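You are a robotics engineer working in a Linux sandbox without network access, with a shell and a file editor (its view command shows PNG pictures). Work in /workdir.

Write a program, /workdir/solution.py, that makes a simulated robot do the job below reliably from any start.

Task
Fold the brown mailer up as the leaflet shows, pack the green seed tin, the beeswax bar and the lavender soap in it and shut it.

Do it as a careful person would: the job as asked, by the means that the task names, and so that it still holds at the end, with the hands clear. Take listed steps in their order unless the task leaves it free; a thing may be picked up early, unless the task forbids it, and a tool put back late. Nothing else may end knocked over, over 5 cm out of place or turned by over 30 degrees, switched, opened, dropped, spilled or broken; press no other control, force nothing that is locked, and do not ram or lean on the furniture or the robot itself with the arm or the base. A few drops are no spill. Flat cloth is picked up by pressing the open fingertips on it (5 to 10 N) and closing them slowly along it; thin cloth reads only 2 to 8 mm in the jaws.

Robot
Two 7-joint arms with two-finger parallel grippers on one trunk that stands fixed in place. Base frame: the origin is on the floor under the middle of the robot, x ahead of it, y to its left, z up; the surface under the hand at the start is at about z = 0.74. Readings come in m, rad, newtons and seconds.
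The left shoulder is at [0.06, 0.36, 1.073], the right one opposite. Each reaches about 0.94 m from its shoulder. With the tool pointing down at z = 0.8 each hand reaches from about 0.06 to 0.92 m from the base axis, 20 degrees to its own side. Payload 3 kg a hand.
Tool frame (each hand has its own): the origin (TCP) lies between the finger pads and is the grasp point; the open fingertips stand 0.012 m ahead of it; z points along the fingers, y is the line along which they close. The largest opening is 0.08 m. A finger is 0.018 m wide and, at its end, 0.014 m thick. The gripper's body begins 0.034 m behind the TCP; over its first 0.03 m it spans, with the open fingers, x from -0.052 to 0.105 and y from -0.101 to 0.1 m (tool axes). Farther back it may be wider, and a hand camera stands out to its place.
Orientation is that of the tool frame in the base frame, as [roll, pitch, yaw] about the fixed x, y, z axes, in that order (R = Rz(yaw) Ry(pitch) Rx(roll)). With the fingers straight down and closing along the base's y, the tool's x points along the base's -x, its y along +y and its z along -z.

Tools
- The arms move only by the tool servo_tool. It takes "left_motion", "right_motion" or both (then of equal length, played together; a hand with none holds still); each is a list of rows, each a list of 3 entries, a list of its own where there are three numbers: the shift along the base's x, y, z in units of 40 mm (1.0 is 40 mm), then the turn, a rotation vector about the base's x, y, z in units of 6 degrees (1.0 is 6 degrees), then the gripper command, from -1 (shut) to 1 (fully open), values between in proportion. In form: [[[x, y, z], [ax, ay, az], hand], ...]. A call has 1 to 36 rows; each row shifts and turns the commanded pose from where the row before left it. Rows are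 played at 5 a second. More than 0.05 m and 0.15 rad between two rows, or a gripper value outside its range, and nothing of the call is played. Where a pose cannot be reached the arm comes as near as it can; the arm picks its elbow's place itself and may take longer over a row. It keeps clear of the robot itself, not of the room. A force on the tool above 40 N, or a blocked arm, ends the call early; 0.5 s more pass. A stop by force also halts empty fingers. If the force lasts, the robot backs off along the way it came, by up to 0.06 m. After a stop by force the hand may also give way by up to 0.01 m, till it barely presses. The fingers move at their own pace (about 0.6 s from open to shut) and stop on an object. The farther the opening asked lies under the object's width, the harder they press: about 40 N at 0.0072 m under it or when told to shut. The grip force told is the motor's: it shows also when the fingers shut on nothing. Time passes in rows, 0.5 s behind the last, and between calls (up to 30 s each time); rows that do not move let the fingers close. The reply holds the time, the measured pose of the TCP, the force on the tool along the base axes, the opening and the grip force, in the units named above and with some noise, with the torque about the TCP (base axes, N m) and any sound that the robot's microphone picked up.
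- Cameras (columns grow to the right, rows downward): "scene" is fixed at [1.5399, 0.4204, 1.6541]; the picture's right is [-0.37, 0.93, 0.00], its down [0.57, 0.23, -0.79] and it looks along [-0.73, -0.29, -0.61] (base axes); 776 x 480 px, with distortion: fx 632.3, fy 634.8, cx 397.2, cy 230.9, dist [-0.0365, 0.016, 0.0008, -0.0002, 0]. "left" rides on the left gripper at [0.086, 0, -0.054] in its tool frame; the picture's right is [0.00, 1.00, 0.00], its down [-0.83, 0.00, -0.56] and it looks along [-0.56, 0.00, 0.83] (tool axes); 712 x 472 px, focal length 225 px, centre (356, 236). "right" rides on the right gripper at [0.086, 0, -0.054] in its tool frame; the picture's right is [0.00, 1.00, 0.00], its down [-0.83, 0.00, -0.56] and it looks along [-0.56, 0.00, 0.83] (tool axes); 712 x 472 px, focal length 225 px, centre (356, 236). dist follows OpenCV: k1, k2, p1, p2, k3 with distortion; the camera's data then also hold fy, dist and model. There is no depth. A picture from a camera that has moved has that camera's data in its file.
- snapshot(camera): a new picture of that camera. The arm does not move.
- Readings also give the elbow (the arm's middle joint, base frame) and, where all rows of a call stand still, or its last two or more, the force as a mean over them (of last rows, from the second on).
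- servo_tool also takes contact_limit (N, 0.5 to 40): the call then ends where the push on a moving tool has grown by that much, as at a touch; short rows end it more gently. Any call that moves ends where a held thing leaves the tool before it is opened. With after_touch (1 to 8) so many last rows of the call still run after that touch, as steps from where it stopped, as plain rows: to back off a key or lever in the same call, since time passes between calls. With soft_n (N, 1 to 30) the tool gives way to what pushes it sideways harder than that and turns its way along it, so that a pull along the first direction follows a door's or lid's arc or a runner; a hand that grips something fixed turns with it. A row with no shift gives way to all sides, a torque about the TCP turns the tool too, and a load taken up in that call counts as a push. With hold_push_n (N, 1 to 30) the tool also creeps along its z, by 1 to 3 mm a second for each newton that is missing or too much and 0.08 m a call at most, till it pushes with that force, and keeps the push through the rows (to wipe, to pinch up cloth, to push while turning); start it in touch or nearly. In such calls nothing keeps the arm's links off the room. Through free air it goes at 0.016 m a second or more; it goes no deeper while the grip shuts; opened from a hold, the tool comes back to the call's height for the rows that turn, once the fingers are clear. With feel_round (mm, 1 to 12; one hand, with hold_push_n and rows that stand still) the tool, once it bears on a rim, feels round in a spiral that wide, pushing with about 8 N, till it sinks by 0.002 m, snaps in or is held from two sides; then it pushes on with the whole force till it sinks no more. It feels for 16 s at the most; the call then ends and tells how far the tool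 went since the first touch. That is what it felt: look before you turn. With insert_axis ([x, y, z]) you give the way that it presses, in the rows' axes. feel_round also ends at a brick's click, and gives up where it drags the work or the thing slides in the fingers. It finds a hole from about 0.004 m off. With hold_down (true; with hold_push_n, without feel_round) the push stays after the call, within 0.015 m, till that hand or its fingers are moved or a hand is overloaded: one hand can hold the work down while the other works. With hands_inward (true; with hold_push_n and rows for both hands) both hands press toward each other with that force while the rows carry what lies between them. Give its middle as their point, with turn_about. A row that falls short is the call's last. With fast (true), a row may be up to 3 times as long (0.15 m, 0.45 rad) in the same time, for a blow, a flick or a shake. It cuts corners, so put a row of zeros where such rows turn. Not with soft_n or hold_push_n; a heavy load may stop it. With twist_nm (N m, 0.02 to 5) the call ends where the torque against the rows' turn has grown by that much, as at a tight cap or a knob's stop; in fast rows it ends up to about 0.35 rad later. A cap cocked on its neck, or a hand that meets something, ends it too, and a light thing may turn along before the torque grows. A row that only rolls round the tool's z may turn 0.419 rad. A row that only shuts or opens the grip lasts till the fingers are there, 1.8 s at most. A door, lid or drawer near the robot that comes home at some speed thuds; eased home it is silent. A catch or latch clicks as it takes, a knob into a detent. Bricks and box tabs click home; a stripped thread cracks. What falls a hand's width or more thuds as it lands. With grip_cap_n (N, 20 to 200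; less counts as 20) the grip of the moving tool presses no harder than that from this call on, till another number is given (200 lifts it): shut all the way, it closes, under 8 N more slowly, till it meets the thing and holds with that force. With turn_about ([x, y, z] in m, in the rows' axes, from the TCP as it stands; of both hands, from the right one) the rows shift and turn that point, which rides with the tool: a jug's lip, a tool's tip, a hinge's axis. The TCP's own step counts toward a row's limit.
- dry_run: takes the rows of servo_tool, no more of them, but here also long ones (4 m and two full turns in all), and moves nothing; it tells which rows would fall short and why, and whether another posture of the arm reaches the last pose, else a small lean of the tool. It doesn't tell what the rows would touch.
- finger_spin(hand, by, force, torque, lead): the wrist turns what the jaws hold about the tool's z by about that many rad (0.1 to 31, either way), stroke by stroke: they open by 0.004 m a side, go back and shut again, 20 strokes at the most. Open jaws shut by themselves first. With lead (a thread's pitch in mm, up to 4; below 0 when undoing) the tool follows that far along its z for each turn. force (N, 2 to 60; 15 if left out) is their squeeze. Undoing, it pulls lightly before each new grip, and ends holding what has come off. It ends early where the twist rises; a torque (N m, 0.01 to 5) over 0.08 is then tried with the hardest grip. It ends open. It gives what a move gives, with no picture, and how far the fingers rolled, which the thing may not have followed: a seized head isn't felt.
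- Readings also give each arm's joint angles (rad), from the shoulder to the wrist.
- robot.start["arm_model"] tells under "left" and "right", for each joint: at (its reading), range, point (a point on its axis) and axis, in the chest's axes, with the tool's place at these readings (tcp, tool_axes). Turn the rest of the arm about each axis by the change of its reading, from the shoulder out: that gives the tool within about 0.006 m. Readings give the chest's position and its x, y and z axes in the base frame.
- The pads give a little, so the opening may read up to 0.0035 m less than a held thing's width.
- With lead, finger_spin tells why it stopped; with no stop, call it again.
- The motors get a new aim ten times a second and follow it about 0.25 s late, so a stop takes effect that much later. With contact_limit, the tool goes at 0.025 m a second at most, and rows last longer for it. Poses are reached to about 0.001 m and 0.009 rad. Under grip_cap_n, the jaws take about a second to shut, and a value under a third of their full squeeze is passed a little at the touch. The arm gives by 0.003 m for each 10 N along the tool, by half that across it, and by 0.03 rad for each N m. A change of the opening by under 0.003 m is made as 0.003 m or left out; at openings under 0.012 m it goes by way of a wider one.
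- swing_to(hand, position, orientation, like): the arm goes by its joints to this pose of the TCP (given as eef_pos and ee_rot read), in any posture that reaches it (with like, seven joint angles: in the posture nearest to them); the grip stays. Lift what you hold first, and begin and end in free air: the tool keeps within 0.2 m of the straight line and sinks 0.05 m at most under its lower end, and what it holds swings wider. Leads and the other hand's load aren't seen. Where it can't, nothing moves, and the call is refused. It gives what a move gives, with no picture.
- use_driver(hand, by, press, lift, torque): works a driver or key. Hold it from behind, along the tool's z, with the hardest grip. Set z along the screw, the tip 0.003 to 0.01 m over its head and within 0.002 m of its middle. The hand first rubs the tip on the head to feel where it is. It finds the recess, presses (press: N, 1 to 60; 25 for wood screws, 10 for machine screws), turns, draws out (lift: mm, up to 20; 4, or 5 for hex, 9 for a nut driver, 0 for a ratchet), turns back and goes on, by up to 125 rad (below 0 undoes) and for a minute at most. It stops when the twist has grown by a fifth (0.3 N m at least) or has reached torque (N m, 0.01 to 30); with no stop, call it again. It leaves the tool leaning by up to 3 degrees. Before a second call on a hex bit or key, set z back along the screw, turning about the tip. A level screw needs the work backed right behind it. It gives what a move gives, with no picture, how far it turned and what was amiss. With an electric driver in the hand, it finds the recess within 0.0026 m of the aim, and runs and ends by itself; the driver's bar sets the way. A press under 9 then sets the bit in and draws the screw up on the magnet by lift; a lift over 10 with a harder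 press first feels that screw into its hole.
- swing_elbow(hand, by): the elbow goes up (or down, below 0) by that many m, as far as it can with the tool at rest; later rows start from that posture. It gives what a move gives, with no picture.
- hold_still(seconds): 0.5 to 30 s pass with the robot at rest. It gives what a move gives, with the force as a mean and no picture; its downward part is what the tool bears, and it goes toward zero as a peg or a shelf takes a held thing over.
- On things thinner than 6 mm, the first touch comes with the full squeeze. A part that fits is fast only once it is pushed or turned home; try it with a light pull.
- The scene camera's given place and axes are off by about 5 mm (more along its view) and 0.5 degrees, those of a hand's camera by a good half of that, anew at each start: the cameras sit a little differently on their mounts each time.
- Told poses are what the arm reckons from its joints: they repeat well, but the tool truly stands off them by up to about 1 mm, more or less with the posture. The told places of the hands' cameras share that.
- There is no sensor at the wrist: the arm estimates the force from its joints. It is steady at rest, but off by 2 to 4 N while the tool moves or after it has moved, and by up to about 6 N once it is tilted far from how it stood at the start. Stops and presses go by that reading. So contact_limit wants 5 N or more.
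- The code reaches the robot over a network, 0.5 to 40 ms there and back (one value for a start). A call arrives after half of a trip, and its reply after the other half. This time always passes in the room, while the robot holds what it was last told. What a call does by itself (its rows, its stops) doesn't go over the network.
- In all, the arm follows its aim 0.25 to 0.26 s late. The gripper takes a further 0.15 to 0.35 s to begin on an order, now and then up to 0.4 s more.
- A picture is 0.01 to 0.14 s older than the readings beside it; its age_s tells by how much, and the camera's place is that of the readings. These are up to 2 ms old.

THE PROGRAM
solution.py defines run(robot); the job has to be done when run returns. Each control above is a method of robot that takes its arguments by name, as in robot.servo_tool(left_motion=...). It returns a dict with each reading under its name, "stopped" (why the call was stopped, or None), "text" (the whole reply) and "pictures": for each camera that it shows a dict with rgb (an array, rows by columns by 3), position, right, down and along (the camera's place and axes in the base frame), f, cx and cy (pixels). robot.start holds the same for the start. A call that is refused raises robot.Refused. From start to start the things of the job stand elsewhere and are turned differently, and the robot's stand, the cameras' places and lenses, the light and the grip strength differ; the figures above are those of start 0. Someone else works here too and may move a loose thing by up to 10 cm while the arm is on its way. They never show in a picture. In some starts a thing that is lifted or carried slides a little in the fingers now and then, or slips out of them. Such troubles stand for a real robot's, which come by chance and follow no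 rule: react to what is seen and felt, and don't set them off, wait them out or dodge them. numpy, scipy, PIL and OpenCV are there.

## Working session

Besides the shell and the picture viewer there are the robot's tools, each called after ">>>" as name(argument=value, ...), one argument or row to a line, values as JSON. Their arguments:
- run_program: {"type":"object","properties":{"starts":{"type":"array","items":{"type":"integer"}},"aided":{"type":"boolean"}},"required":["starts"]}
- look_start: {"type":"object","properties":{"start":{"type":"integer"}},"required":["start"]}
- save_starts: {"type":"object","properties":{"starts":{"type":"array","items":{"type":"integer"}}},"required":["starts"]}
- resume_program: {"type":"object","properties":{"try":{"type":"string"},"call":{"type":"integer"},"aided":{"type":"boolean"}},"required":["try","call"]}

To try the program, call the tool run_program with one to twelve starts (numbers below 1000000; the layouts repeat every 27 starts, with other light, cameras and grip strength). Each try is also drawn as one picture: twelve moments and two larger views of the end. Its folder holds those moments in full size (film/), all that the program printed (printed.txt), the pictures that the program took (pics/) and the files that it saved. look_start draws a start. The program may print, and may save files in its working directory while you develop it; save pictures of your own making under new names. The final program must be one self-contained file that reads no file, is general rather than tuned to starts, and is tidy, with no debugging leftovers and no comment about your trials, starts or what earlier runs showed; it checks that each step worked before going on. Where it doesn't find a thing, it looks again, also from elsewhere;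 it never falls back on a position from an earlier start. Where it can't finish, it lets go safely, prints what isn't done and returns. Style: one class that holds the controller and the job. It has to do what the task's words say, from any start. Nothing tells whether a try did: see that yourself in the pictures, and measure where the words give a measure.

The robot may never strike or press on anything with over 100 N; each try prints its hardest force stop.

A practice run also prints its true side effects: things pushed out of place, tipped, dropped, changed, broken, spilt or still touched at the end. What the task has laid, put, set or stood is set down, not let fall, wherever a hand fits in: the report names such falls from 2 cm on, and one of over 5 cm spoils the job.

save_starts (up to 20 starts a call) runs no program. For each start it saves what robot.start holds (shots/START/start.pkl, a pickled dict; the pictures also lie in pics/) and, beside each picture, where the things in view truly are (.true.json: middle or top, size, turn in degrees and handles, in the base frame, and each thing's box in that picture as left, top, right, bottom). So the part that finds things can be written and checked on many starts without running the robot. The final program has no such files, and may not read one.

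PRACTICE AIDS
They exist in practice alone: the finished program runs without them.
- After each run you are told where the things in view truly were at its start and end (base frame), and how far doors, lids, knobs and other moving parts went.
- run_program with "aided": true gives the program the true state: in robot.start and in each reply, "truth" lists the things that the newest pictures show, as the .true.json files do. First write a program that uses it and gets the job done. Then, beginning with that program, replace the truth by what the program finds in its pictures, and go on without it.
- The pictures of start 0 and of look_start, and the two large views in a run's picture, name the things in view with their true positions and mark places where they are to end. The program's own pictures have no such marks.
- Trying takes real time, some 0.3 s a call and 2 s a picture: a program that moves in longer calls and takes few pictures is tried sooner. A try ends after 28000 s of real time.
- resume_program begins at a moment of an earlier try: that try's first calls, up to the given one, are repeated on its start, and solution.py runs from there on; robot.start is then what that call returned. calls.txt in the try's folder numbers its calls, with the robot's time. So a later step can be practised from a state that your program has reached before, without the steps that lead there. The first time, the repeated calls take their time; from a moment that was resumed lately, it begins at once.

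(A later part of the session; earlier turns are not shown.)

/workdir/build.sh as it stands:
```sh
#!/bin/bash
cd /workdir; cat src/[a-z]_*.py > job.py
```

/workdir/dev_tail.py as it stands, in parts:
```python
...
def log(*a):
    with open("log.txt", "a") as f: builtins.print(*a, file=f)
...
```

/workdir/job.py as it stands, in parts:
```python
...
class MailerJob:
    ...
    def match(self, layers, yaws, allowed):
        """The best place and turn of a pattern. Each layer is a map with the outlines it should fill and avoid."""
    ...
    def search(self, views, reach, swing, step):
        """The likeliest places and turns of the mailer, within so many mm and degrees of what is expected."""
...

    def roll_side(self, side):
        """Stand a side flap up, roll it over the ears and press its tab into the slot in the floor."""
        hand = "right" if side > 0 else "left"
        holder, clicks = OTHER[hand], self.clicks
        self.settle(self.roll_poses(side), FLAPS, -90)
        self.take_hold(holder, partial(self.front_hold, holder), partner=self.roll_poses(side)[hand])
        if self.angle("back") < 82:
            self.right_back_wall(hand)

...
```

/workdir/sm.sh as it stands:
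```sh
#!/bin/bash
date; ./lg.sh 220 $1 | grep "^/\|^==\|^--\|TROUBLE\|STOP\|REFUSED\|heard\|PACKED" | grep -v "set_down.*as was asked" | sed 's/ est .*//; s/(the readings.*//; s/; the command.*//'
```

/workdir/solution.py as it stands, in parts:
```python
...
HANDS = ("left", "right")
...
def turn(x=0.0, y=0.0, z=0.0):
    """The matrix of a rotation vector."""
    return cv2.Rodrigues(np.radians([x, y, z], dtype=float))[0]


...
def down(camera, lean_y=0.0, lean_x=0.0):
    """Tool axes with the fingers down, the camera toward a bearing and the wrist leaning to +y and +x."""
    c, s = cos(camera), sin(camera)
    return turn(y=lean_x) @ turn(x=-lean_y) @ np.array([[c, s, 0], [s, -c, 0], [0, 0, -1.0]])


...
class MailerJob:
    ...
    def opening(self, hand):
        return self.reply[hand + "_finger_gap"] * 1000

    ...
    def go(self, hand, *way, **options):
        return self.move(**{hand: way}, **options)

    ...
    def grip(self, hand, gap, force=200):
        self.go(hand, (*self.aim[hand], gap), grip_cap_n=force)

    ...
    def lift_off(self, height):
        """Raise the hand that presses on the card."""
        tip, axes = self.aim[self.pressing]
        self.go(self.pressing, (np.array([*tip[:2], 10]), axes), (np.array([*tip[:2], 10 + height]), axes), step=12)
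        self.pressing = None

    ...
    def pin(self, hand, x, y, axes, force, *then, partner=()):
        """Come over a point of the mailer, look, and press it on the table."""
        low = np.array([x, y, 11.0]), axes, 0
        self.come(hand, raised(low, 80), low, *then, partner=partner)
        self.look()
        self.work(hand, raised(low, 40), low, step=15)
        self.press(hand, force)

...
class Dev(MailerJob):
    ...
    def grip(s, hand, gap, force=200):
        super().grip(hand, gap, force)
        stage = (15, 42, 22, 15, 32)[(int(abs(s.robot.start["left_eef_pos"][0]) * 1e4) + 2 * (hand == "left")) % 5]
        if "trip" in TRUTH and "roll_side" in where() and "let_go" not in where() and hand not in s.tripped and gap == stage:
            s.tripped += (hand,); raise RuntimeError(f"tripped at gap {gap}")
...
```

```bash
cd /workdir; awk '/== step 4/{f=1} f' runs/087_start0/log.txt | sed -E 's/<tried:[0-9]+//; s/tinX.*//; s/ \(the readings.*//; s/grip:452<grip:1993/grip/' | cut -c1-230 | head -60; sed -n '/def crease_poses/,/def fold_walls/p' src/f_fold.py
```

```text
== step 4 creasing the back wall at call 235
  236 315s travel:527<pin:1441<crease_back:1498 l [-65.1  83.5  91.3] e F[ 0.3 -0.5  2. ] g0.0  
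  239 LOOK look:926<pin:1442<crease_back:1498 1s [282, -52] moved [-0.1  0.2  0. ]  ERR [1.  1.4 0.1] 
  240 317s pin:1443<crease_back:1498 l [-65.1  84.1  10.8] e[-0.1  0.1 -0.2] F[-0.5  0.4  2.3] g0.0  
  241 319s press:464<pin:1444<crease_back:1498 l [-64.8  84.6   5.9] e[0.2 0.6 7.3] F[-6.   2.5 21.8] g0.0  
  242 319s press:464<pin:1444<crease_back:1498 l [-64.8  84.6   5.9] e[0.2 0.6 7.3] F[-6.1  2.5 21.7] g0.0  
  243 323s travel:527<take_hold:1268<crease_back:1499 r [ 60.2 -67.2 105.1] e F[-1.8 -0.5  1.1] g0.0  
  244 324s travel:534<take_hold:1268<crease_back:1499 r [ 59.6 -66.5 104.7] e[-0.4  0.1 -0.1] F[-0.9 -0.5  0.9] g36.0  
  247 LOOK look:926<take_hold:1269<crease_back:1499 1s [186, 186, 170] moved [-0.9  0.1  0. ]  ERR [0.2 1.5 0.1] 
  248 326s take_hold:1270<crease_back:1499 r [ 59.6 -65.5  70.2] e[-0.4  0.9  0.4] F[ 0.2 -0.7  1.3] g36.0  
  249 328s take_hold:1271<crease_back:1499 r [ 60.  -58.7  35.1] e[ 0.   0.8 -0.4] F[ 0.1 -0.6  0.3] g36.0  
  250 329s grip:452<grip:1998<take_hold:1273 r [ 60.  -58.6  35.5] e[-0.  1.  0.] F[ 0.1 -0.   0.2] g2.4  
  251 335s crease_back:1500 r [ 60.3  64.6 138.5] e[ 0.3 -1.2  0.7] F[-1.8 -4.2  2.1] g2.4 fw=4 bw=95 x=558 y=31 tilt=95 
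  252 346s wait:455<crease_back:1502 l [-63.5  84.3   5.9] e[0.6 0.5 7.4] F[-6.3  3.2 23.1] g0.0 | r [ 60.4  64.7 138.4] e[ 0.4 -1.1  0.6] F[-1.5 -3.9  1.4] g2.4  
  253 349s crease_back:1503 r [ 60.6 -13.5 115.4] e[ 0.6 -0.   1. ] F[ 2.2 -2.2  3.1] g2.4 fw=44 bw=49 x=561 y=-7 tilt=50 
  254 350s lift_off:471<crease_back:1506 l [-64.1  84.6  35. ] e[0.  0.7 0. ] F[0.4 0.6 1.7] g0.0 y=-5 
  255 352s crease_back:1507 l [-65.  300.8  89.7] e[ 0.   0.8 -0.3] F[ 0.3 -0.4  2.2] g0.0  
  256 355s crease_back:1508 r [ 59.9 -51.4  53.3] e[-0.1  0.9  0. ] F[-1.1 -0.1  2. ] g2.4 fw=78 bw=47 y=-23 tilt=9 
  257 357s crease_back:1509 r [ 60.5 -52.8  36.1] e[0.5 1.1 0.7] F[-1.8 -0.7  3.9] g2.4 fw=87 tilt=0 
  258 358s grip:452<grip:1998<let_go:478 r [ 60.5 -53.1  35.5] e[0.5 0.8 0.1] F[-1.1 -1.1  1.5] g40.5 y=-6 
  259 360s let_go:479<crease_back:1510 r [ 59.8 -57.1  85.6] e[-0.2  0.3  0.3] F[-0.7 -2.   0.4] g40.5 fw=60 y=-17 tilt=29 
  260 363s grip:452<grip:1998<let_go:480 r [ 60.1 -56.9  85.1] e[ 0.1  0.4 -0.2] F[-1.1 -0.3  1. ] g2.5 y=-34 
  261 365s let_go:483<crease_back:1510 r [ 60.4 -53.6  36.1] e[0.4 0.2 0.7] F[ 0.1 -0.3  3.1] g2.5 fw=87 y=-24 tilt=0 
  262 366s grip:452<grip:1998<let_go:478 r [ 60.4 -53.8  35.4] e[0.4 0.1 0. ] F[ 0.6 -0.1  1.6] g39.5 y=-7 
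  263 368s let_go:479<crease_back:1510 r [ 60.2 -57.3  84.9] e[ 0.2  0.  -0.4] F[ 0.7  0.  -0.3] g39.6 fw=60 y=-17 tilt=29 
  264 371s grip:452<grip:1998<let_go:480 r [ 60.4 -56.9  85.2] e[ 0.4  0.4 -0.1] F[ 0.7 -0.5  0. ] g2.7 y=-34 
  265 374s let_go:483<crease_back:1510 r [ 60.7 -53.4  36.1] e[0.7 0.5 0.7] F[0.5 0.2 2.5] g2.7 fw=87 y=-24 tilt=0 
  266 375s grip:452<grip:1998<let_go:478 r [ 60.5 -53.6  35.6] e[0.5 0.3 0.2] F[0.3 0.3 1.5] g39.6 y=-6 
  267 376s let_go:479<crease_back:1510 r [ 60.8 -57.4  86. ] e[ 0.8 -0.   0.7] F[-0.3 -0.6  0.6] g39.6 fw=59 y=-17 tilt=30 
  268 380s grip:452<grip:1998<let_go:480 r [ 60.8 -57.   86.4] e[0.8 0.3 1.1] F[-0.4  0.1  1.5] g2.7 x=563 y=-34 
  269 382s let_go:483<crease_back:1510 r [ 60.9 -53.8  36.5] e[0.9 0.1 1.1] F[-0.8  0.5 -0.1] g2.7 fw=86 y=-24 tilt=0 STOP stopped in row 7 (right hand): the force on the tool passed its limit at 40 N
TROUBLE RuntimeError('stopped in row 7 (right hand): the force on the tool passed its limit at 40 N
-- creasing the back wall: fw=86 bw=46 x=562 y=-24 yaw=4 
  270 383s recover:1847<recover:2003 l [-64.7 300.5  89.7] e[-0.  -0.1  0.1] F[ 0.1 -0.5  1.9] g0.0 | r [ 60.9 -53.8  36.7] e[0.  0.  0.2] F[-1.   0.6 -0.1] g2.7  
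  271 385s wait:455<recover:1848<recover:2003 l [-64.7 300.6  89.7] e[0.  0.  0.1] F[ 0.3 -0.4  1.4] g0.0 | r [ 60.9 -53.8  36.7] e[0.  0.  0.2] F[-0.9  0.6 -0.1] g2.7  
  272 385s grip:452<grip:1998<let_go:478 l [-64.7 300.5  89.6] e[-0.  -0.1  0. ] F[ 0.  -0.7  2. ] g0.0  
  273 387s let_go:479<recover:1855<recover:2003 l [-64.9 331.  164.4] e[-0.2  0.4  0.6] F[-0.8  0.6  0.8] g0.0  
  274 388s grip:452<grip:1998<let_go:480 l [-65.  331.1 164.3] e[-0.3  0.5  0.5] F[-1.   0.7  0.9] g0.0  
  275 389s grip:452<grip:1998<let_go:478 r [ 61.1 -53.6  36.4] e[ 0.3  0.2 -0.1] F[-1.3  0.6  0.4] g18.6 y=-16 
  276 392s let_go:479<recover:1855<recover:2003 r [ 60.6 -58.9 116. ] e[-0.3  1.  -0.3] F[-0.4 -0.1 -0.4] g18.6 fw=41 bw=49 y=-43 tilt=50 
  277 394s grip:452<grip:1998<let_go:480 r [ 59.5 -59.2 116.5] e[-1.4  0.7  0.2] F[-0.1 -1.   0.2] g2.7 fw=36 y=-48 
  278 398s let_go:483<recover:1855<recover:2003 r [ 60.5 -53.   36.7] e[-0.4  0.7  0.2] F[-0.6 -1.3  1.8] g2.7 fw=86 bw=47 y=-23 tilt=0 
  279 400s grip:452<grip:1998<let_go:478 r [ 60.8 -53.7  36.1] e[-0.   0.1 -0.4] F[-1.2 -0.7  1.9] g18.6 y=-16 
  280 402s let_go:479<recover:1855<recover:2003 r [ 60.7 -60.  116.4] e[-0.2 -0.1  0.1] F[-1.2 -0.9  0.3] g18.6 fw=41 y=-43 tilt=49 
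  281 404s grip:452<grip:1998<let_go:480 r [ 61.1 -60.  116.1] e[ 0.2 -0.1 -0.2] F[-1.  -0.8  0.7] g2.7 fw=37 bw=49 x=564 y=-48 
  282 408s let_go:483<recover:1855<recover:2003 r [ 60.8 -53.9  36.4] e[-0.1 -0.2 -0.1] F[-0.3 -0.6  2.4] g2.7 fw=86 bw=47 x=562 y=-24 tilt=0 
  283 409s grip:452<grip:1998<let_go:478 r [ 60.8 -53.8  36.8] e[-0.  -0.   0.3] F[-0.7 -0.   2. ] g18.6 y=-16 
  284 411s let_go:479<recover:1855<recover:2003 r [ 60.9 -60.5 115.2] e[ 0.1 -0.6 -1.1] F[-0.7  0.8 -0.7] g18.6 fw=41 x=564 y=-44 tilt=49 
  285 413s grip:452<grip:1998<let_go:480 r [ 61.4 -60.6 116.1] e[ 0.6 -0.7 -0.2] F[-0.6 -0.4  0.2] g2.7 fw=36 bw=50 y=-49 
  286 417s let_go:483<recover:1855<recover:2003 r [ 61.8 -54.2  36.3] e[ 0.9 -0.4 -0.2] F[-1.3 -0.8  1.8] g2.7 fw=86 bw=47 y=-24 tilt=0 
  287 418s grip:452<grip:1998<let_go:478 r [ 62.  -54.   36.3] e[ 1.1 -0.2 -0.2] F[-1.5 -1.   1.6] g18.6 y=-17 
  288 420s let_go:479<recover:1855<recover:2003 r [ 61.9 -60.8 115.7] e[ 1.  -0.9 -0.6] F[-0.8 -0.4 -0.4] g18.6 fw=41 y=-44 tilt=49 
  289 422s grip:452<grip:1998<let_go:480 r [ 62.  -60.8 115.7] e[ 1.1 -0.9 -0.6] F[-0.5 -0.6  0.7] g2.7 fw=37 bw=50 y=-49 
  290 426s let_go:483<recover:1855<recover:2003 r [ 62.  -54.5  36.7] e[ 1.2 -0.7  0.2] F[-0.6  0.   1.6] g2.7 fw=86 bw=47 y=-25 tilt=0 
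TROUBLE in recover RuntimeError('the card clings to the right hand') let_go:484<recover:1855
  291 427s recover:1847<recover:2003 l [-65.  331.1 164.4] e[-0.  -0.1  0.1] F[-0.1  0.3  0.5] g0.0 | r [ 63.6 -54.9  36.9] e[ 1.6 -0.4  0.2] F[-1.1 -0.5  1.7] g2.7  
  292 429s wait:455<recover:1848<recover:2003 l [-65.  331.1 164.3] e[-0.  -0.1  0. ] F[-0.1  0.2  0.4] g0.0 | r [ 63.5 -54.9  36.9] e[ 1.5 -0.4  0.2] F[-1.1 -0.5  1.3] g2.7  
  293 429s grip:452<grip:1998<let_go:478 l [-65.  331.1 164.3] e[-0.  -0.1  0. ] F[-0.2  0.2  0.3] g0.0  
  294 431s let_go:479<recover:1855<recover:2003 l [-65.2 362.1 239.4] e[-0.1  1.   0.9] F[ 0.7 -0.2  1.6] g0.0  
  295 432s grip:452<grip:1998<let_go:480 l [-65.4 362.1 239.1] e[-0.3  0.9  0.6] F[0.6 0.1 1.6] g0.0  
    def crease_poses():
        """One hand on the flat back wall, and the other's way as it swings the floor up by the front wall."""
        swing = [(np.array([60, 51.5 - 103 * cos(angle) + 34 * sin(lean), 1.5 + 103 * sin(angle) + 34 * cos(lean)]), down(0, lean))
                 for angle, lean in ((0, -4), (10, -4), (20, -2), (35, 0), (50, 2), (65, 3), (80, 4), (90, 5), (96, 6))]
        return {"left": [(np.array([-65.0, 84, 6]), down(90, 22))], "right": swing}

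    def crease_back(self):
        """The lid is too limp to lift the back wall by, so hold that flat and swing the floor up instead."""
        (presser,), way = self.crease_poses().values()
        self.settle(self.crease_poses(), BLANK, 0)
        self.pin("left", *presser[0][:2], presser[1], 18, partner=way[2::2])
        self.take_hold("right", lambda: self.round_front(60, 0, height=35.5), *way[2::2])
        stop = self.work("right", *way, step=8)
        if not stop:
            self.wait(10)
            stop = self.work("right", *way[6:3:-1], step=8)
        if stop:
            raise RuntimeError(stop)
        self.lift_off(25)
        self.work("left", (np.array([-65, 130, 70]), presser[1]), (np.array([-65, 300, 90]), presser[1]))
        self.work("right", *way[3:0:-1], step=8)
        self.work("right", way[0], step=3, contact_limit=8)
        self.let_go("right", 40)
        self.expect({"front": 38, "back": 46})
        self.review("front", "back")

    def fold_walls(self):
```

```bash
cd /workdir; awk '/== step 8/{f=1} f' runs/087_start66/log.txt | sed -E 's/<tried:[0-9]+//; s/tinX.*//; s/roll_side/rs/g; s/ \(the readings.*//; s/grip:452<grip:[0-9]+/grip/' | cut -c1-230 | grep -B3 -A22 "tripped" | head -50
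```

```text
  319 571s grip<rs:1666 l [-84.6   0.5  21. ] e[0.4 0.5 0. ] F[2.4 0.6 0. ] g22.1 liw=69 [o89.0 t93.1 i69.2 x68.37 z5.82] 
  320 572s insist:1695<rs:1665 l [-86.2   0.2  21.2] e[2.3 0.2 0.2] F[ 5.9 -0.5  0. ] g22.1 y=173 [o89.0 t93.1 i69.3 x68.47 z5.78] 
  321 573s grip<rs:1666 l [-87.8   0.4  21.6] e[0.7 0.4 0.6] F[4.  1.4 0.5] g16.3 lwt=78 liw=92 [o89.0 t77.5 i92.4 x76.17 z5.76] 
TROUBLE RuntimeError('tripped at gap 15') grip:2001<rs:1666
-- locking the left wall: fw=87 bw=84 lid=-21 rfe=98 rbe=99 lfe=89 lbe=89 low=89 lwt=78 liw=92 x=656 y=172 yaw=-91 
  322 574s recover:1847<recover:2003 l [-87.5   0.7  21.7] e[0.3 0.3 0.1] F[ 0.5  2.7 -0.6] g15.4 | r [ 55.8 -51.8  38.1] e[ 0.5  0.2 -0.1] F[2.2 2.  2. ] g2.9 lwt=75 liw=96 
  323 576s wait:455<recover:1848<recover:2003 l [-87.8   1.4  21.8] e[-0.   1.   0.2] F[-1.3  1.5 -0.2] g15.0 | r [ 55.6 -51.8  38.2] e[0.3 0.2 0. ] F[2.8 4.9 2.2] g2.9 liw=98 
  324 576s grip<let_go:478 r [ 55.1 -52.1  38.5] e[-0.2 -0.1  0.3] F[0.7 5.3 1.6] g18.9  STOP stopped in row 1 (left hand): the held thing left the tool; the commanded pose is now the measured one
  325 578s let_go:479<recover:1855<recover:2003 r [ 95.7 -55.3 107.3] e[ 0.2 -0.4 -0. ] F[-1.1  2.2  2.9] g18.9  
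  326 580s grip<let_go:480 r [ 95.6 -55.2 107.4] e[ 0.1 -0.3  0.1] F[-1.   2.   3.1] g0.0 y=170 
  327 581s grip<let_go:478 l [-86.9   1.3  22.1] e[0.9 0.9 0.5] F[0.8 1.8 0.9] g31.0 lwt=73 liw=83 y=174 
  328 583s let_go:479<recover:1855<recover:2003 l [-87.6   1.7 101.8] e[0.7 0.7 0.2] F[ 0.4  0.2 -0.7] g31.4 low=86 lwt=69 liw=73 x=629 y=184 yaw=-94 tilt=45 
  329 585s grip<let_go:480 l [-88.2   1.3 101.5] e[ 0.   0.3 -0.1] F[-0.1 -0.3 -2. ] g11.8 low=89 lwt=72 liw=103 y=175 yaw=-92 tilt=48 
  330 587s let_go:483<recover:1855<recover:2003 l [-87.4   1.6  69.3] e[ 0.3  1.3 47.7] F[1.3 0.5 1.7] g9.6 bw=81 lwt=70 liw=108 y=169 STOP stopped in row 6 (left hand): the force on the tool changed by as much as was asked; the c
  331 588s grip<let_go:478 l [-87.3   1.6  69.7] e[0.1 0.  0.4] F[2.3 0.5 1.7] g30.7  
  332 589s let_go:479<recover:1855<recover:2003 l [-87.4   6.7  70.7] e[  0.9   5.8 -30.9] F[ 1.7 -0.5  2. ] g30.7 x=632 tilt=51 STOP stopped in row 3 (left hand): the force on the tool passed its limit at 71 N
TROUBLE in recover RuntimeError('stopped in row 3 (left hand): the force on the tool passed its limit at 71 N
  333 590s recover:1847<recover:2003 l [-87.5   6.6  70.7] e[-0.1 -0.2 -0. ] F[ 0.9 -0.9  2.1] g30.7 | r [ 95.6 -55.4 107.4] e[-0.2 -0.5 -0.1] F[-0.2  2.9  2.9] g0.0  
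  334 591s wait:455<recover:1848<recover:2003 l [-87.5   6.6  70.7] e[-0.1 -0.2 -0. ] F[ 1.  -0.9  2.1] g30.7 | r [ 95.7 -55.3 107.4] e[-0.1 -0.4 -0.1] F[-0.1  3.   2.9] g0.0  
  335 592s grip<let_go:478 r [ 95.7 -55.3 107.4] e[-0.1 -0.4 -0.1] F[-0.1  2.8  2.8] g0.0  
  336 594s let_go:479<recover:1855<recover:2003 r [136.2 -58.2 176.3] e[ 0.2 -0.5 -0.3] F[2.  2.8 3.3] g0.0  
  337 595s grip<let_go:480 r [136.1 -58.  176.3] e[ 0.1 -0.3 -0.3] F[1.9 2.7 3.4] g0.0  
  338 596s grip<let_go:478 l [-87.5   6.6  70.7] e[-0.1 -0.2 -0. ] F[ 0.7 -0.6  2.2] g46.7  
  339 598s let_go:479<recover:1855<recover:2003 l [-87.9   6.7 150.3] e[ 0.2  0.3 -0.4] F[-0.4  2.5 -2. ] g46.7 x=626 y=164 yaw=-82 tilt=66 
  340 601s grip<let_go:480 l [-87.7   5.8 149.8] e[ 0.4 -0.6 -0.9] F[ 0.3  1.5 -0.8] g0.0  
  341 603s rise:449<recover:1859<recover:2003 r [136.5 -58.  307.2] e[ 0.5 -0.3  0.6] F[-0.2  3.3  1.3] g0.0  
```

View /workdir/runs/087_start0/film.png

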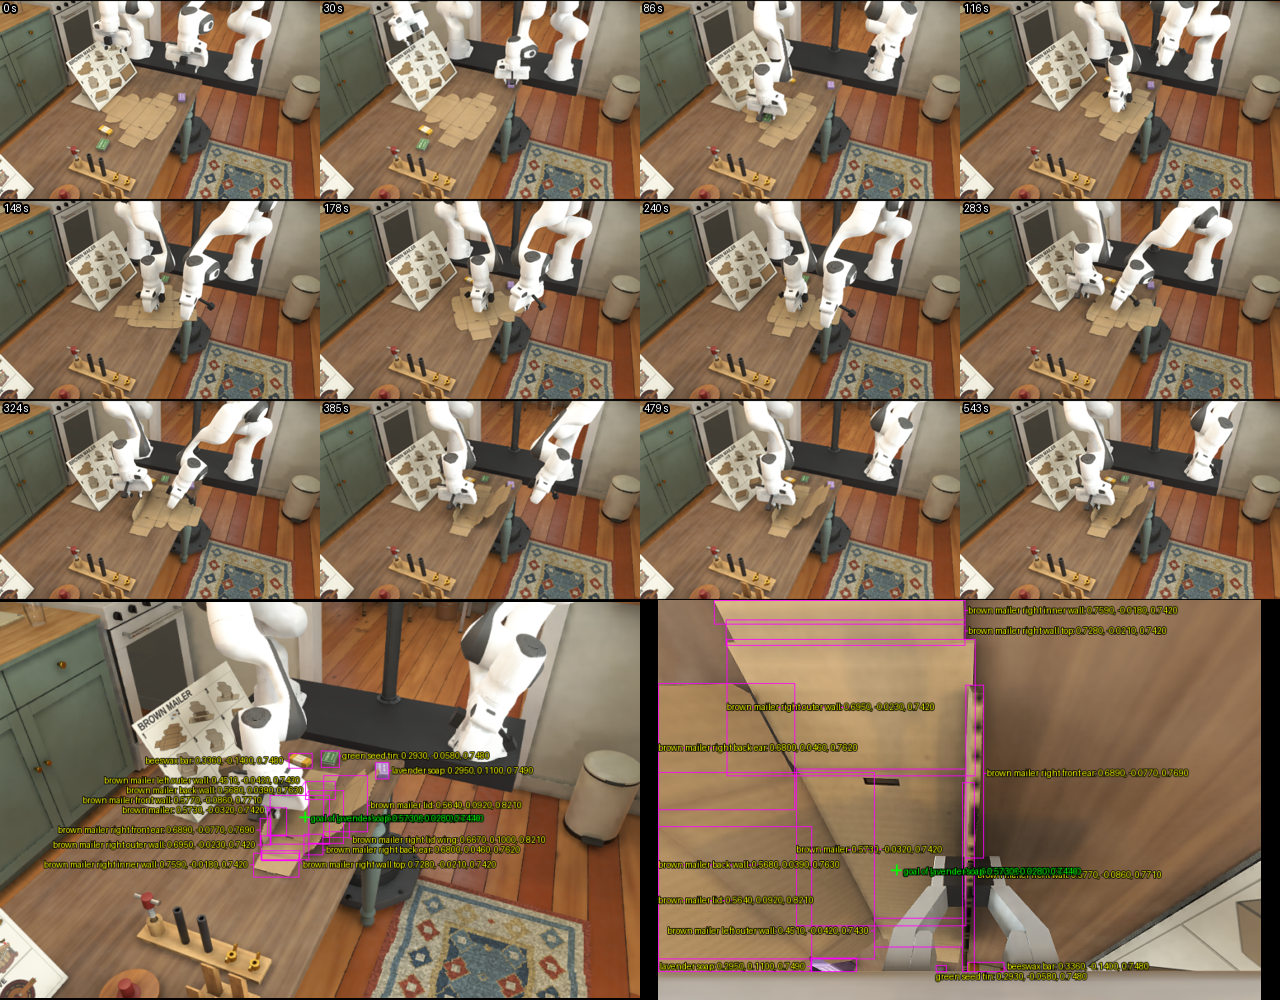

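```bash
cd /workdir; python3 - <<'EOF'
import glob,re,collections
tot=collections.Counter(); 
for f in sorted(glob.glob('runs/0[6-9]*/log.txt')):
    L=open(f).read().split('\n'); seq=[]
    for i,l in enumerate(L):
        m=re.match(r'\s+(\d+) \d+s (\S+) ([lr]) \[.*? g([\d.]+)',l)
        if m and m[2].startswith('grip') and 'let_go' in m[2] and i>0:
            p=re.match(r'\s+(\d+) \d+s (let_go\S+) ',L[i-1])
            if p and float(m[4])<15 and 'F[' in L[i-1] and float(re.search(r' g([\d.]+)',L[i-1])[1])>15:
                who=re.sub(r':\d+','',p[2]); tot[who,'all']+=1
                if float(m[4])>1.2: tot[who,'cling']+=1; seq.append((m[1],who,m[4]))
    if seq: print(f,seq[:8],len(seq))
for k in sorted(tot): print(k,tot[k])
EOF
grep -h "take_hold:[0-9]*<crease_back\|take_hold:[0-9]* r" runs/0[7-8]*/log.txt | grep "^ *[0-9]* [0-9]*s grip" | grep -o " g[0-9.]*" | sort | uniq -c
```

```text
runs/073_start15/log.txt [('185', 'let_go<crease_back', '2.8')] 1
runs/073_start25/log.txt [('249', 'let_go<crease_back', '2.8'), ('253', 'let_go<crease_back', '2.4')] 2
runs/073_start6/log.txt [('206', 'let_go<crease_back', '2.7'), ('210', 'let_go<crease_back', '2.7'), ('214', 'let_go<crease_back', '2.7'), ('218', 'let_go<crease_back', '2.7'), ('226', 'let_go<recover<recover', '2.7'), ('230', 'let_go<recover<recover', '2.7'), ('234', 'let_go<recover<recover', '2.7'), ('238', 'let_go<recover<recover', '2.7')] 16
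runs/086_start0/log.txt [('554', 'let_go<roll_side<tried', '2.9'), ('558', 'let_go<roll_side<tried', '2.9'), ('562', 'let_go<roll_side<tried', '2.2')] 3
runs/086_start62/log.txt [('435', 'let_go<recover<recover', '13.6')] 1
runs/086_start66/log.txt [('515', 'let_go<roll_side<tried', '2.9'), ('519', 'let_go<roll_side<tried', '3.2'), ('523', 'let_go<roll_side<tried', '2.9'), ('527', 'let_go<roll_side<tried', '2.6')] 4
runs/087_start0/log.txt [('260', 'let_go<crease_back<tried', '2.5'), ('264', 'let_go<crease_back<tried', '2.7'), ('268', 'let_go<crease_back<tried', '2.7'), ('277', 'let_go<recover<recover', '2.7'), ('281', 'let_go<recover<recover', '2.7'), ('285', 'let_go<recover<recover', '2.7'), ('289', 'let_go<recover<recover', '2.7'), ('298', 'let_go<recover<recover', '2.7')] 19
runs/087_start66/log.txt [('329', 'let_go<recover<recover', '11.8')] 1
('let_go<carry<settle', 'all') 132
('let_go<crease_back', 'all') 15
('let_go<crease_back', 'cling') 7
('let_go<crease_back<tried', 'all') 64
('let_go<crease_back<tried', 'cling') 3
('let_go<fold_ears', 'all') 12
('let_go<fold_ears<tried', 'all') 114
('let_go<fold_tuck', 'all') 8
('let_go<fold_tuck<tried', 'all') 84
('let_go<fold_wing', 'all') 14
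('let_go<fold_wing<tried', 'all') 84
('let_go<recover', 'all') 4
('let_go<recover<recover', 'all') 90
('let_go<recover<recover', 'cling') 30
('let_go<roll_side', 'all') 13
('let_go<roll_side<tried', 'all') 118
('let_go<roll_side<tried', 'cling') 7
('let_go<settle<crease_back', 'all') 4
('let_go<settle<fold_ears', 'all') 6
('let_go<settle<roll_side', 'all') 1
('let_go<settle<shut', 'all') 5
    111  g
      1  g0.0
      4  g2.3
      5  g2.4
      9  g2.5
     14  g2.6
     14  g2.7
      9  g2.8
     52  g2.9
      4  g3.0
```

```bash
cd /workdir; python3 - <<'EOF'
import glob,re,collections
tot=collections.defaultdict(collections.Counter)
for f in sorted(glob.glob('runs/0[78]*/log.txt')):
    L=open(f).read().split('\n'); row=None
    for i,l in enumerate(L):
        m=re.match(r'\s+(\d+) \d+s (\S+) ([lr]) \[(.*?)\].*? g([\d.]+)',l)
        if m and m[2].startswith('grip') and 'take_hold' in m[2]:
            p=re.match(r'\s+(\d+) \d+s (\S+) ',L[i-1]); who=re.sub(r':\d+','',p[2]).split('<')[1]
            tot[who][m[5]]+=1
            if who=='crease_back':
                nxt=[re.search(r' g([\d.]+)',x)[1] for x in L[i+1:i+14] if 'let_go' in x and 'grip' in x and re.search(r' g([\d.]+)',x)]
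                fw=[re.search(r' fw=(-?\d+)',x)[1] for x in L[:i] if re.search(r' fw=(-?\d+)',x) and 'LOOK' not in x][-1:]
                if len(nxt)>1 and (float(nxt[1])>1.2 or float(m[5])<2.6): print(f,m[4],m[5],fw,nxt)
for k,v in tot.items(): print(k,sorted(v.items()))
EOF
```

```text
runs/073_start15/log.txt  60.7 -54.   36.5 2.4 ['78'] ['39.5', '2.8', '39.5', '0.0']
runs/073_start25/log.txt  60.  -53.6  35.7 2.4 ['77'] ['40.3', '2.8', '39.6', '2.4']
runs/073_start6/log.txt  60.3 -53.6  36.  2.7 ['77'] ['40.3', '2.7', '39.5', '2.7']
runs/074_start0/log.txt  59.3 -59.6  35.8 2.4 ['76'] ['40.5', '0.0']
runs/074_start4/log.txt  60.6 -59.6  36.4 2.3 ['78'] ['0.0', '0.0']
runs/075_start44/log.txt  59.5 -59.7  34.6 2.5 ['79'] ['39.6', '0.0']
runs/075_start45/log.txt  59.1 -59.9  35.6 2.3 ['78'] ['40.7', '0.0']
runs/076_start52/log.txt  60.1 -59.8  35.2 2.5 ['76'] ['39.6', '0.0']
runs/077_start57/log.txt  59.9 -59.4  35.1 2.5 ['79'] ['39.5', '0.0']
runs/077_start59/log.txt -64.9  84.5   6.1 0.0 ['78'] ['18.7', '0.0', '0.0', '0.0']
runs/077_start68/log.txt  59.4 -59.8  34.6 2.3 ['79'] ['39.6', '0.0']
runs/078_start46/log.txt  59.  -59.6  35.8 2.5 ['77'] ['39.6', '0.0']
runs/078_start68/log.txt  60.  -60.2  35.1 2.3 ['78'] ['39.6', '0.0']
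runs/084_start116/log.txt  59.  -59.3  35.3 2.4 ['78'] ['40.5', '0.0']
runs/087_start0/log.txt  60.  -58.6  35.5 2.4 ['79'] ['40.5', '2.5', '39.5']
crease_back [('0.0', 1), ('2.3', 4), ('2.4', 5), ('2.5', 4), ('2.6', 10), ('2.7', 12), ('2.8', 9), ('2.9', 26), ('3.0', 4)]
settle [('0.0', 12), ('2.6', 2), ('2.7', 6), ('2.8', 4), ('2.9', 2)]
fold_ears [('2.7', 2), ('2.8', 14), ('2.9', 90), ('3.0', 18)]
roll_side [('0.0', 1), ('2.7', 2), ('2.8', 14), ('2.9', 111), ('3.0', 19)]
fold_wing [('9.3', 1), ('9.4', 4), ('9.5', 41), ('9.6', 41), ('9.7', 9)]
fold_tuck [('0.0', 1), ('2.7', 8), ('2.8', 10), ('2.9', 24), ('3.0', 3), ('9.4', 2), ('9.5', 23), ('9.6', 19), ('9.7', 4)]
carry [('2.4', 4), ('2.5', 22), ('2.6', 43), ('2.7', 44), ('2.8', 10), ('2.9', 8), ('3.0', 2)]
```

```bash
cd /workdir; cat mkexp.sh; ls exp* | tail -5; sed -n '/def fold_walls/,/def fold_ears/p' src/f_fold.py; sed -n '/^def down/,/^def /p' src/a_head.py; grep -n "let_go" src/*.py
```

```text
#!/bin/bash
# usage: mkexp.sh expfile run step ["truth parts"]   (expfile defines exp(j))
cd /workdir; ./build.sh; cat job.py dev_tail.py $1 > solution.py
cat >> solution.py <<X
TRUTH='${4:-calib goods track}'.split(); LAST=99; TRIES=4
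def run(robot):
    p = Proxy(robot); j = Dev(p); p.job = j; j.surveyed = []; j.index = -1; j.first = 0
    keep, T, j.base = pickle.load(open(glob.glob("/workdir/runs/$2_*/step$3.pkl")[0], "rb")); vars(j).update(keep); p.T = {**T, **p.T}
    j.aim = {h: j.pose(h) for h in HANDS}; j.state = j.true_state(); j.base = 0
    try: exp(j)
    except Exception: log(traceback.format_exc()); raise
X
python3 -c "import solution"
exp_side2.py
exp_sides.py
exp_tuck.py
exp_walls.py
exp_wings.py
    def fold_walls(self):
        """Bend the back wall and then the front wall so far over that they spring back to upright."""
        def back(angle, radius=47, lean=42):
            return self.on_wall(1, angle, radius, lean)

        def front(angle, radius=47, lean=42):
            return self.on_wall(-1, angle, radius, lean)

        leaning = down(-90, -22)
        holder = np.array([-10.0, -22, 14]), leaning
        outside = front(27, 70, 20)
        self.settle({"right": [(np.array([-10, -22, 3]), down(-90)), outside, front(90, 47, 26), front(150, 47, 35)],
                     "left": [back(8, 215), back(160, 47, 26)]}, BLANK, 0)
        under = [back(8, 215), back(10, 150), back(15, 110), back(25, 75)]
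        self.pin("right", -10, -22, down(-90), 12, holder, outside, front(90, 47, 26), front(150),
                 partner=[under[0], back(90), back(150)])
        self.press("right", 19, self.world(holder)[1])
        self.come("left", raised(under[0], 160), *under, back(90))
        self.work("left", *under)
        self.work("left", back(40, 55), *map(back, (55, 70, 85, 100, 115, 130, 138, 144, 150)), step=6)
        self.wait(2)
        self.lift_off(14)
        self.work("right", (np.array([-10, -55, 70]), leaning), (np.array([0, -105, 75]), leaning), outside, step=12)
        self.work("left", back(148, 47, 34), back(152, 47, 30), back(156, 47, 28), back(160, 47, 26), step=3, sweep=2.5)
        self.wait(8)
        # Leaning late keeps the edges of the gripper, which push the lid aside, off the crease of the tuck flap.
        rising = (36, 54, 20), (48, 50, 20), (60, 47, 20), (75, 47, 21), (90, 47, 26), (105, 47, 34), (120,)
        self.work("right", *[front(*values) for values in rising], step=5, sweep=3)
        self.move([self.world(back(*values)) for values in ((152, 47, 32), (144, 47, 38), (136,))],
                  [self.world(front(*values)) for values in ((128,), (136,), (143, 47, 40))], step=5, sweep=3)
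        self.work("right", front(149, 47, 37), front(153, 47, 35), step=5, sweep=3)
        self.wait(12)
        ease = ((130,), (110,), (90,), (70, 50, 34), (45, 65, 25))
        self.move([self.world(back(*values)) for values in ease], [self.world(front(*values)) for values in ease], step=10)
        self.move([self.world(back(30, 110, 35)), self.world(back(40, 200, 25))], [self.world(front(60, 110, 15))])
        self.expect({"front": 86, "back": 85, "lid": -17})
        self.expect({(ear, side): -11 for ear in ("front ear", "back ear") for side in (1, -1)})
        self.review("front", "back", "lid")

    # ------------------------------------------------------------------ ears and side walls

    def fold_ears(self, side):
def down(camera, lean_y=0.0, lean_x=0.0):
    """Tool axes with the fingers down, the camera toward a bearing and the wrist leaning to +y and +x."""
    c, s = cos(camera), sin(camera)
    return turn(y=lean_x) @ turn(x=-lean_y) @ np.array([[c, s, 0], [s, -c, 0], [0, 0, -1.0]])


def raised(pose, height):
src/b_core.py:322:    def let_go(self, hand, gap=30, back=50):
src/f_fold.py:152:        self.let_go(hand)
src/f_fold.py:327:        self.let_go("right", 40)
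src/f_fold.py:413:        self.let_go(OTHER[hand])
src/f_fold.py:499:        self.let_go(holder)
src/f_fold.py:543:        self.let_go(OTHER[hand], 32)
src/f_fold.py:556:        self.let_go("left")
src/f_fold.py:558:        self.let_go("right", 32)
src/g_main.py:33:                    self.let_go(hand, max(self.gap[hand], self.opening(hand) + 16 * (self.opening(hand) > 1)), 80)
```

```bash
cd /workdir; cat > exp_cling.py <<'EOF'
def exp(j):
    j.gap = {h: 0 for h in HANDS}
    tip, axes = j.aim["right"]
    def test(label):
        j.grip("right", 40); j.go("right", *[(tip - d * axes[:, 2], axes) for d in (4, 10, 18, 28, 50)], step=16)
        j.grip("right", 0, 20); stuck = j.opening("right") > 1.2; log("####", label, "STUCK" if stuck else "free")
        if stuck: j.go("right", (tip, axes), step=8, contact_limit=8)
        return stuck
    if not test("plain"): return
    j.grip("right", 30)
    j.go("right", (tip + 7 * axes[:, 2], axes), step=2)
    j.go("right", (tip, axes), step=2)
    if not test("push down"): return
    low = np.array([-60, -5, 11.0]), down(90, 10, -15), 0
    j.pin("left", -60, -5, low[1], 15)
    j.grip("right", 40); j.go("right", *[(tip - d * axes[:, 2], axes) for d in (4, 10, 18, 28, 50)], step=8)
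    j.lift_off(60); j.grip("right", 0, 20); log("#### pinned", j.opening("right"))
EOF
./mkexp.sh exp_cling.py 087 04 ""; sed -i 's#glob.glob("/workdir/runs/087_\*/step04.pkl")\[0\]#"/workdir/runs/087_start0/step04.pkl"#' solution.py; tail -8 solution.py
```

```text
    j.lift_off(60); j.grip("right", 0, 20); log("#### pinned", j.opening("right"))
TRUTH='calib goods track'.split(); LAST=99; TRIES=4
def run(robot):
    p = Proxy(robot); j = Dev(p); p.job = j; j.surveyed = []; j.index = -1; j.first = 0
    keep, T, j.base = pickle.load(open("/workdir/runs/087_start0/step04.pkl", "rb")); vars(j).update(keep); p.T = {**T, **p.T}
    j.aim = {h: j.pose(h) for h in HANDS}; j.state = j.true_state(); j.base = 0
    try: exp(j)
    except Exception: log(traceback.format_exc()); raise
```

>>> resume_program(
  try="087_start0",
  call=261,
  aided=true,
)

```text
start 0: the program crashed; ended at 386 s after 11 calls; force stops 1, the hardest at 43 N; side effects: swap box front is still touched; picture: runs/088_start0/film.png
truly, at the start (base frame, m): brown mailer middle [0.638, -0.013, 0.741], turned 174.0 degrees; green seed tin middle [0.896, -0.129, 0.748], turned -173.0 degrees; brown mailer inside top [0.637, -0.017, 0.743], turned 174.0 degrees; beeswax bar middle [0.81, -0.166, 0.748], turned -101.0 degrees; lavender soap middle [0.43, 0.097, 0.749], turned -162.0 degrees; mailer leaflet middle [0.482, -0.362, 0.873], turned 177.0 degrees; brown mailer right front ear middle [0.533, 0.077, 0.741], turned to -0.0 degrees (shut 90.0, open 0.0); brown mailer right wall top middle [0.483, 0.002, 0.741], turned to -0.0 degrees (shut 90.0, open 0.0); brown mailer right outer wall middle [0.516, -0.001, 0.741], turned to -0.0 degrees (shut 90.0, open 0.0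); brown mailer right inner wall middle [0.452, 0.006, 0.741], turned to -0.0 degrees (shut 90.0, open 0.0); brown mailer front wall middle [0.645, 0.067, 0.741], turned to 0.0 degrees (shut 90.0, open 0.0); brown mailer right lid wing middle [0.519, -0.162, 0.741], turned to 0.0 degrees (shut 90.0, open 0.0); brown mailer tuck flap middle [0.615, -0.246, 0.741], turned to -0.0 degrees (shut 90.0, open 0.0); brown mailer lid middle [0.622, -0.171, 0.741], turned to -0.0 degrees (shut 90.0, open 0.0); brown mailer right back ear middle [0.518, -0.08, 0.741], turned to 0.0 degrees (shut 90.0, open 0.0); brown mailer back wall middle [0.63, -0.093, 0.741], turned to -0.0 degrees (shut 90.0, open 0.0)
truly, at the end (base frame, m): brown mailer middle [0.562, -0.025, 0.742], turned 4.0 degrees; green seed tin middle [0.293, -0.058, 0.748], turned -173.0 degrees; brown mailer inside top [0.562, -0.021, 0.743], turned 4.0 degrees; beeswax bar middle [0.336, -0.14, 0.748], turned -101.0 degrees; lavender soap middle [0.295, 0.11, 0.749], turned -162.0 degrees; brown mailer right front ear middle [0.678, -0.07, 0.769], turned to -1.4 degrees (shut 90.0, open 0.0); brown mailer front wall middle [0.566, -0.078, 0.771], turned to 86.6 degrees (shut 90.0, open 0.0); brown mailer right outer wall middle [0.684, -0.016, 0.742], turned to 0.7 degrees (shut 90.0, open 0.0); brown mailer right wall top middle [0.717, -0.014, 0.742], turned to -0.1 degrees (shut 90.0, open 0.0); brown mailer right back ear middle [0.669, 0.054, 0.761], turned to 0.0 degrees (shut 90.0, open 0.0); brown mailer back wall middle [0.557, 0.047, 0.763], turned to 46.5 degrees (shut 90.0, open 0.0); brown mailer right inner wall middle [0.748, -0.011, 0.743], turned to 0.1 degrees (shut 90.0, open 0.0); brown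 mailer tuck flap middle [0.55, 0.152, 0.875], turned to 0.0 degrees (shut 90.0, open 0.0); brown mailer left front ear middle [0.454, -0.086, 0.77], turned to -1.4 degrees (shut 90.0, open 0.0); brown mailer left lid wing middle [0.451, 0.094, 0.82], turned to 0.3 degrees (shut 90.0, open 0.0); brown mailer right lid wing middle [0.656, 0.108, 0.82], turned to 0.1 degrees (shut 90.0, open 0.0)
truly, parts that move: brown mailer right front ear turns from 90 (shut) to 0 (open) degrees: -0 at the start, -1.6 to 0.4 on the way, -1.4 at the end; brown mailer right wall top turns from 90 (shut) to 0 (open) degrees: -0 at the start, -0.1 to -0 on the way, -0.1 at the end; brown mailer right outer wall turns from 90 (shut) to 0 (open) degrees: -0 at the start, -0 to 0.7 on the way, 0.7 at the end; brown mailer right inner wall turns from 90 (shut) to 0 (open) degrees: -0 at the start, -0 to 0.1 on the way, 0.1 at the end; brown mailer front wall turns from 90 (shut) to 0 (open) degrees: 0 at the start, 0 to 135.2 on the way, 86.6 at the end; brown mailer right lid wing turns from 90 (shut) to 0 (open) degrees: 0 at the start, 0 to 0.1 on the way, 0.1 at the end; brown mailer tuck flap turns from 90 (shut) to 0 (open) degrees: -0 at the start, -0 to -0 on the way, 0 at the end; brown mailer lid turns from 90 (shut) to 0 (open) degrees: -0 at the start, -0 to 1 on the way, 0.4 at the end
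Traceback (most recent call last):
  File "solution.py", line 2052, in run
    try: exp(j)
         ~~~^^^
  File "solution.py", line 2044, in exp
    j.pin("left", -60, -5, low[1], 15)
    ~~~~~^^^^^^^^^^^^^^^^^^^^^^^^^^^^^
  File "solution.py", line 1441, in pin
    self.come(hand, raised(low, 80), low, *then, partner=partner)
    ~~~~~~~~~^^^^^^^^^^^^^^^^^^^^^^^^^^^^^^^^^^^^^^^^^^^^^^^^^^^^
  File "solution.py", line 548, in come
    self.travel(hand, *map(self.world, way), partner=[self.world(pose) for pose in partner])
    ~~~~~~~~~~~^^^^^^^^^^^^^^^^^^^^^^^^^^^^^^^^^^^^^^^^^^^^^^^^^^^^^^^^^^^^^^^^^^^^^^^^^^^^^
  File "solution.py", line 540, in travel
    raise RuntimeError(f"no free way for the {hand} hand")
RuntimeError: no free way for the left hand
```

```bash
cd /workdir; sed -E 's/tinX.*//; s/ \(the readings.*//; s/grip:452<grip:[0-9]+/grip/' runs/088_start0/log.txt | cut -c1-200 | head -20
```

```text
  1 366s grip r [ 59.8 -53.2  35.4] e[-0.   0.  -0.6] F[ 0.6 -0.1  1.6] g39.5 fw=88 bw=47 x=561 y=-7 yaw=4 
  2 368s  r [ 60.  -56.7  85.8] e[ 0.2  0.2 -0.1] F[ 0.3 -0.4  0.1] g39.6 fw=59 y=-17 tilt=29 
  3 371s grip r [ 59.5 -57.   85.5] e[-0.3 -0.1 -0.4] F[ 0.7 -0.9  1.3] g2.7 y=-34 
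#### plain STUCK
  4 374s  r [ 60.1 -52.7  36.2] e[0.3 0.5 0.2] F[0.1 0.1 3.7] g2.7 fw=87 y=-24 tilt=0 
  5 375s grip r [ 60.3 -52.7  36.5] e[0.5 0.4 0.5] F[1.  0.1 2.4] g29.5 y=-11 
  6 376s  r [ 60.7 -52.2  35.1] e[0.9 0.5 6.1] F[-2.8 -0.1 13.3] g29.5  
  7 377s  r [ 60.1 -52.8  36.3] e[0.3 0.4 0.3] F[0.8 1.  1.5] g29.5  
  8 378s grip r [ 60.2 -53.   35.8] e[ 0.4  0.2 -0.2] F[-0.1  0.3  0.9] g39.5 y=-6 
  9 380s  r [ 59.6 -56.9  85.8] e[-0.2  0.1 -0.1] F[-0.1 -0.3 -0.4] g39.6 fw=59 y=-17 tilt=29 
  10 383s grip r [ 60.  -56.9  85.9] e[0.2 0.  0. ] F[-0.3 -0.5  0.7] g2.7 x=563 y=-34 
#### push down STUCK
  11 386s  r [ 60.  -53.6  36.5] e[ 0.2 -0.4  0.5] F[-0.5 -1.2  2. ] g2.7 fw=87 y=-25 tilt=0 
Traceback (most recent call last):
  File "solution.py", line 2052, in run
    try: exp(j)
         ~~~^^^
  File "solution.py", line 2044, in exp
    j.pin("left", -60, -5, low[1], 15)
    ~~~~~^^^^^^^^^^^^^^^^^^^^^^^^^^^^^
```

```bash
cd /workdir; cat > exp_cling.py <<'EOF'
def exp(j):
    j.gap = {h: 0 for h in HANDS}
    tip, axes = j.aim["right"]
    def test(label):
        j.grip("right", 40); j.go("right", *[(tip - d * axes[:, 2], axes) for d in (4, 10, 18, 28, 50)], step=16)
        j.grip("right", 0, 20); stuck = j.opening("right") > 1.2; log("####", label, "STUCK" if stuck else "free")
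        if stuck: j.go("right", (tip, axes), step=8, contact_limit=8)
        return stuck
    def twist(by, deeper=0):
        ax = axes @ turn(y=by); return tip - 22 * axes[:, 2] + 22 * ax[:, 2] + deeper * axes[:, 2], ax
    log("camera x after +25", twist(25)[1][:, 0], axes[:, 0])
    sense = 1 if twist(25)[1][2, 0] > 0 else -1
    log("sense", sense)
    j.grip("right", 30)
    for a in (8, 16, 25): j.go("right", twist(sense * a), sweep=2)
    j.go("right", (tip, axes), sweep=2)
    if not test("twist"): return
    j.grip("right", 30)
    for a in (12, 25, 0, -12, -25): j.go("right", twist(sense * a), sweep=2)
    j.go("right", (tip, axes), sweep=2)
    if not test("twist both"): return
    j.grip("right", 30)
    for a in (12, 25, 35): j.go("right", twist(-sense * a), sweep=2)
    t, ax = twist(-sense * 35)
    j.go("right", *[(t - d * ax[:, 2], ax) for d in (4, 10, 18, 28, 50)], step=16)
    j.grip("right", 0, 20); log("#### twisted pull", j.opening("right"))
EOF
./mkexp.sh exp_cling.py 087 04 ""; sed -i 's#glob.glob("/workdir/runs/087_\*/step04.pkl")\[0\]#"/workdir/runs/087_start0/step04.pkl"#' solution.py
```

```text
(no output)
```

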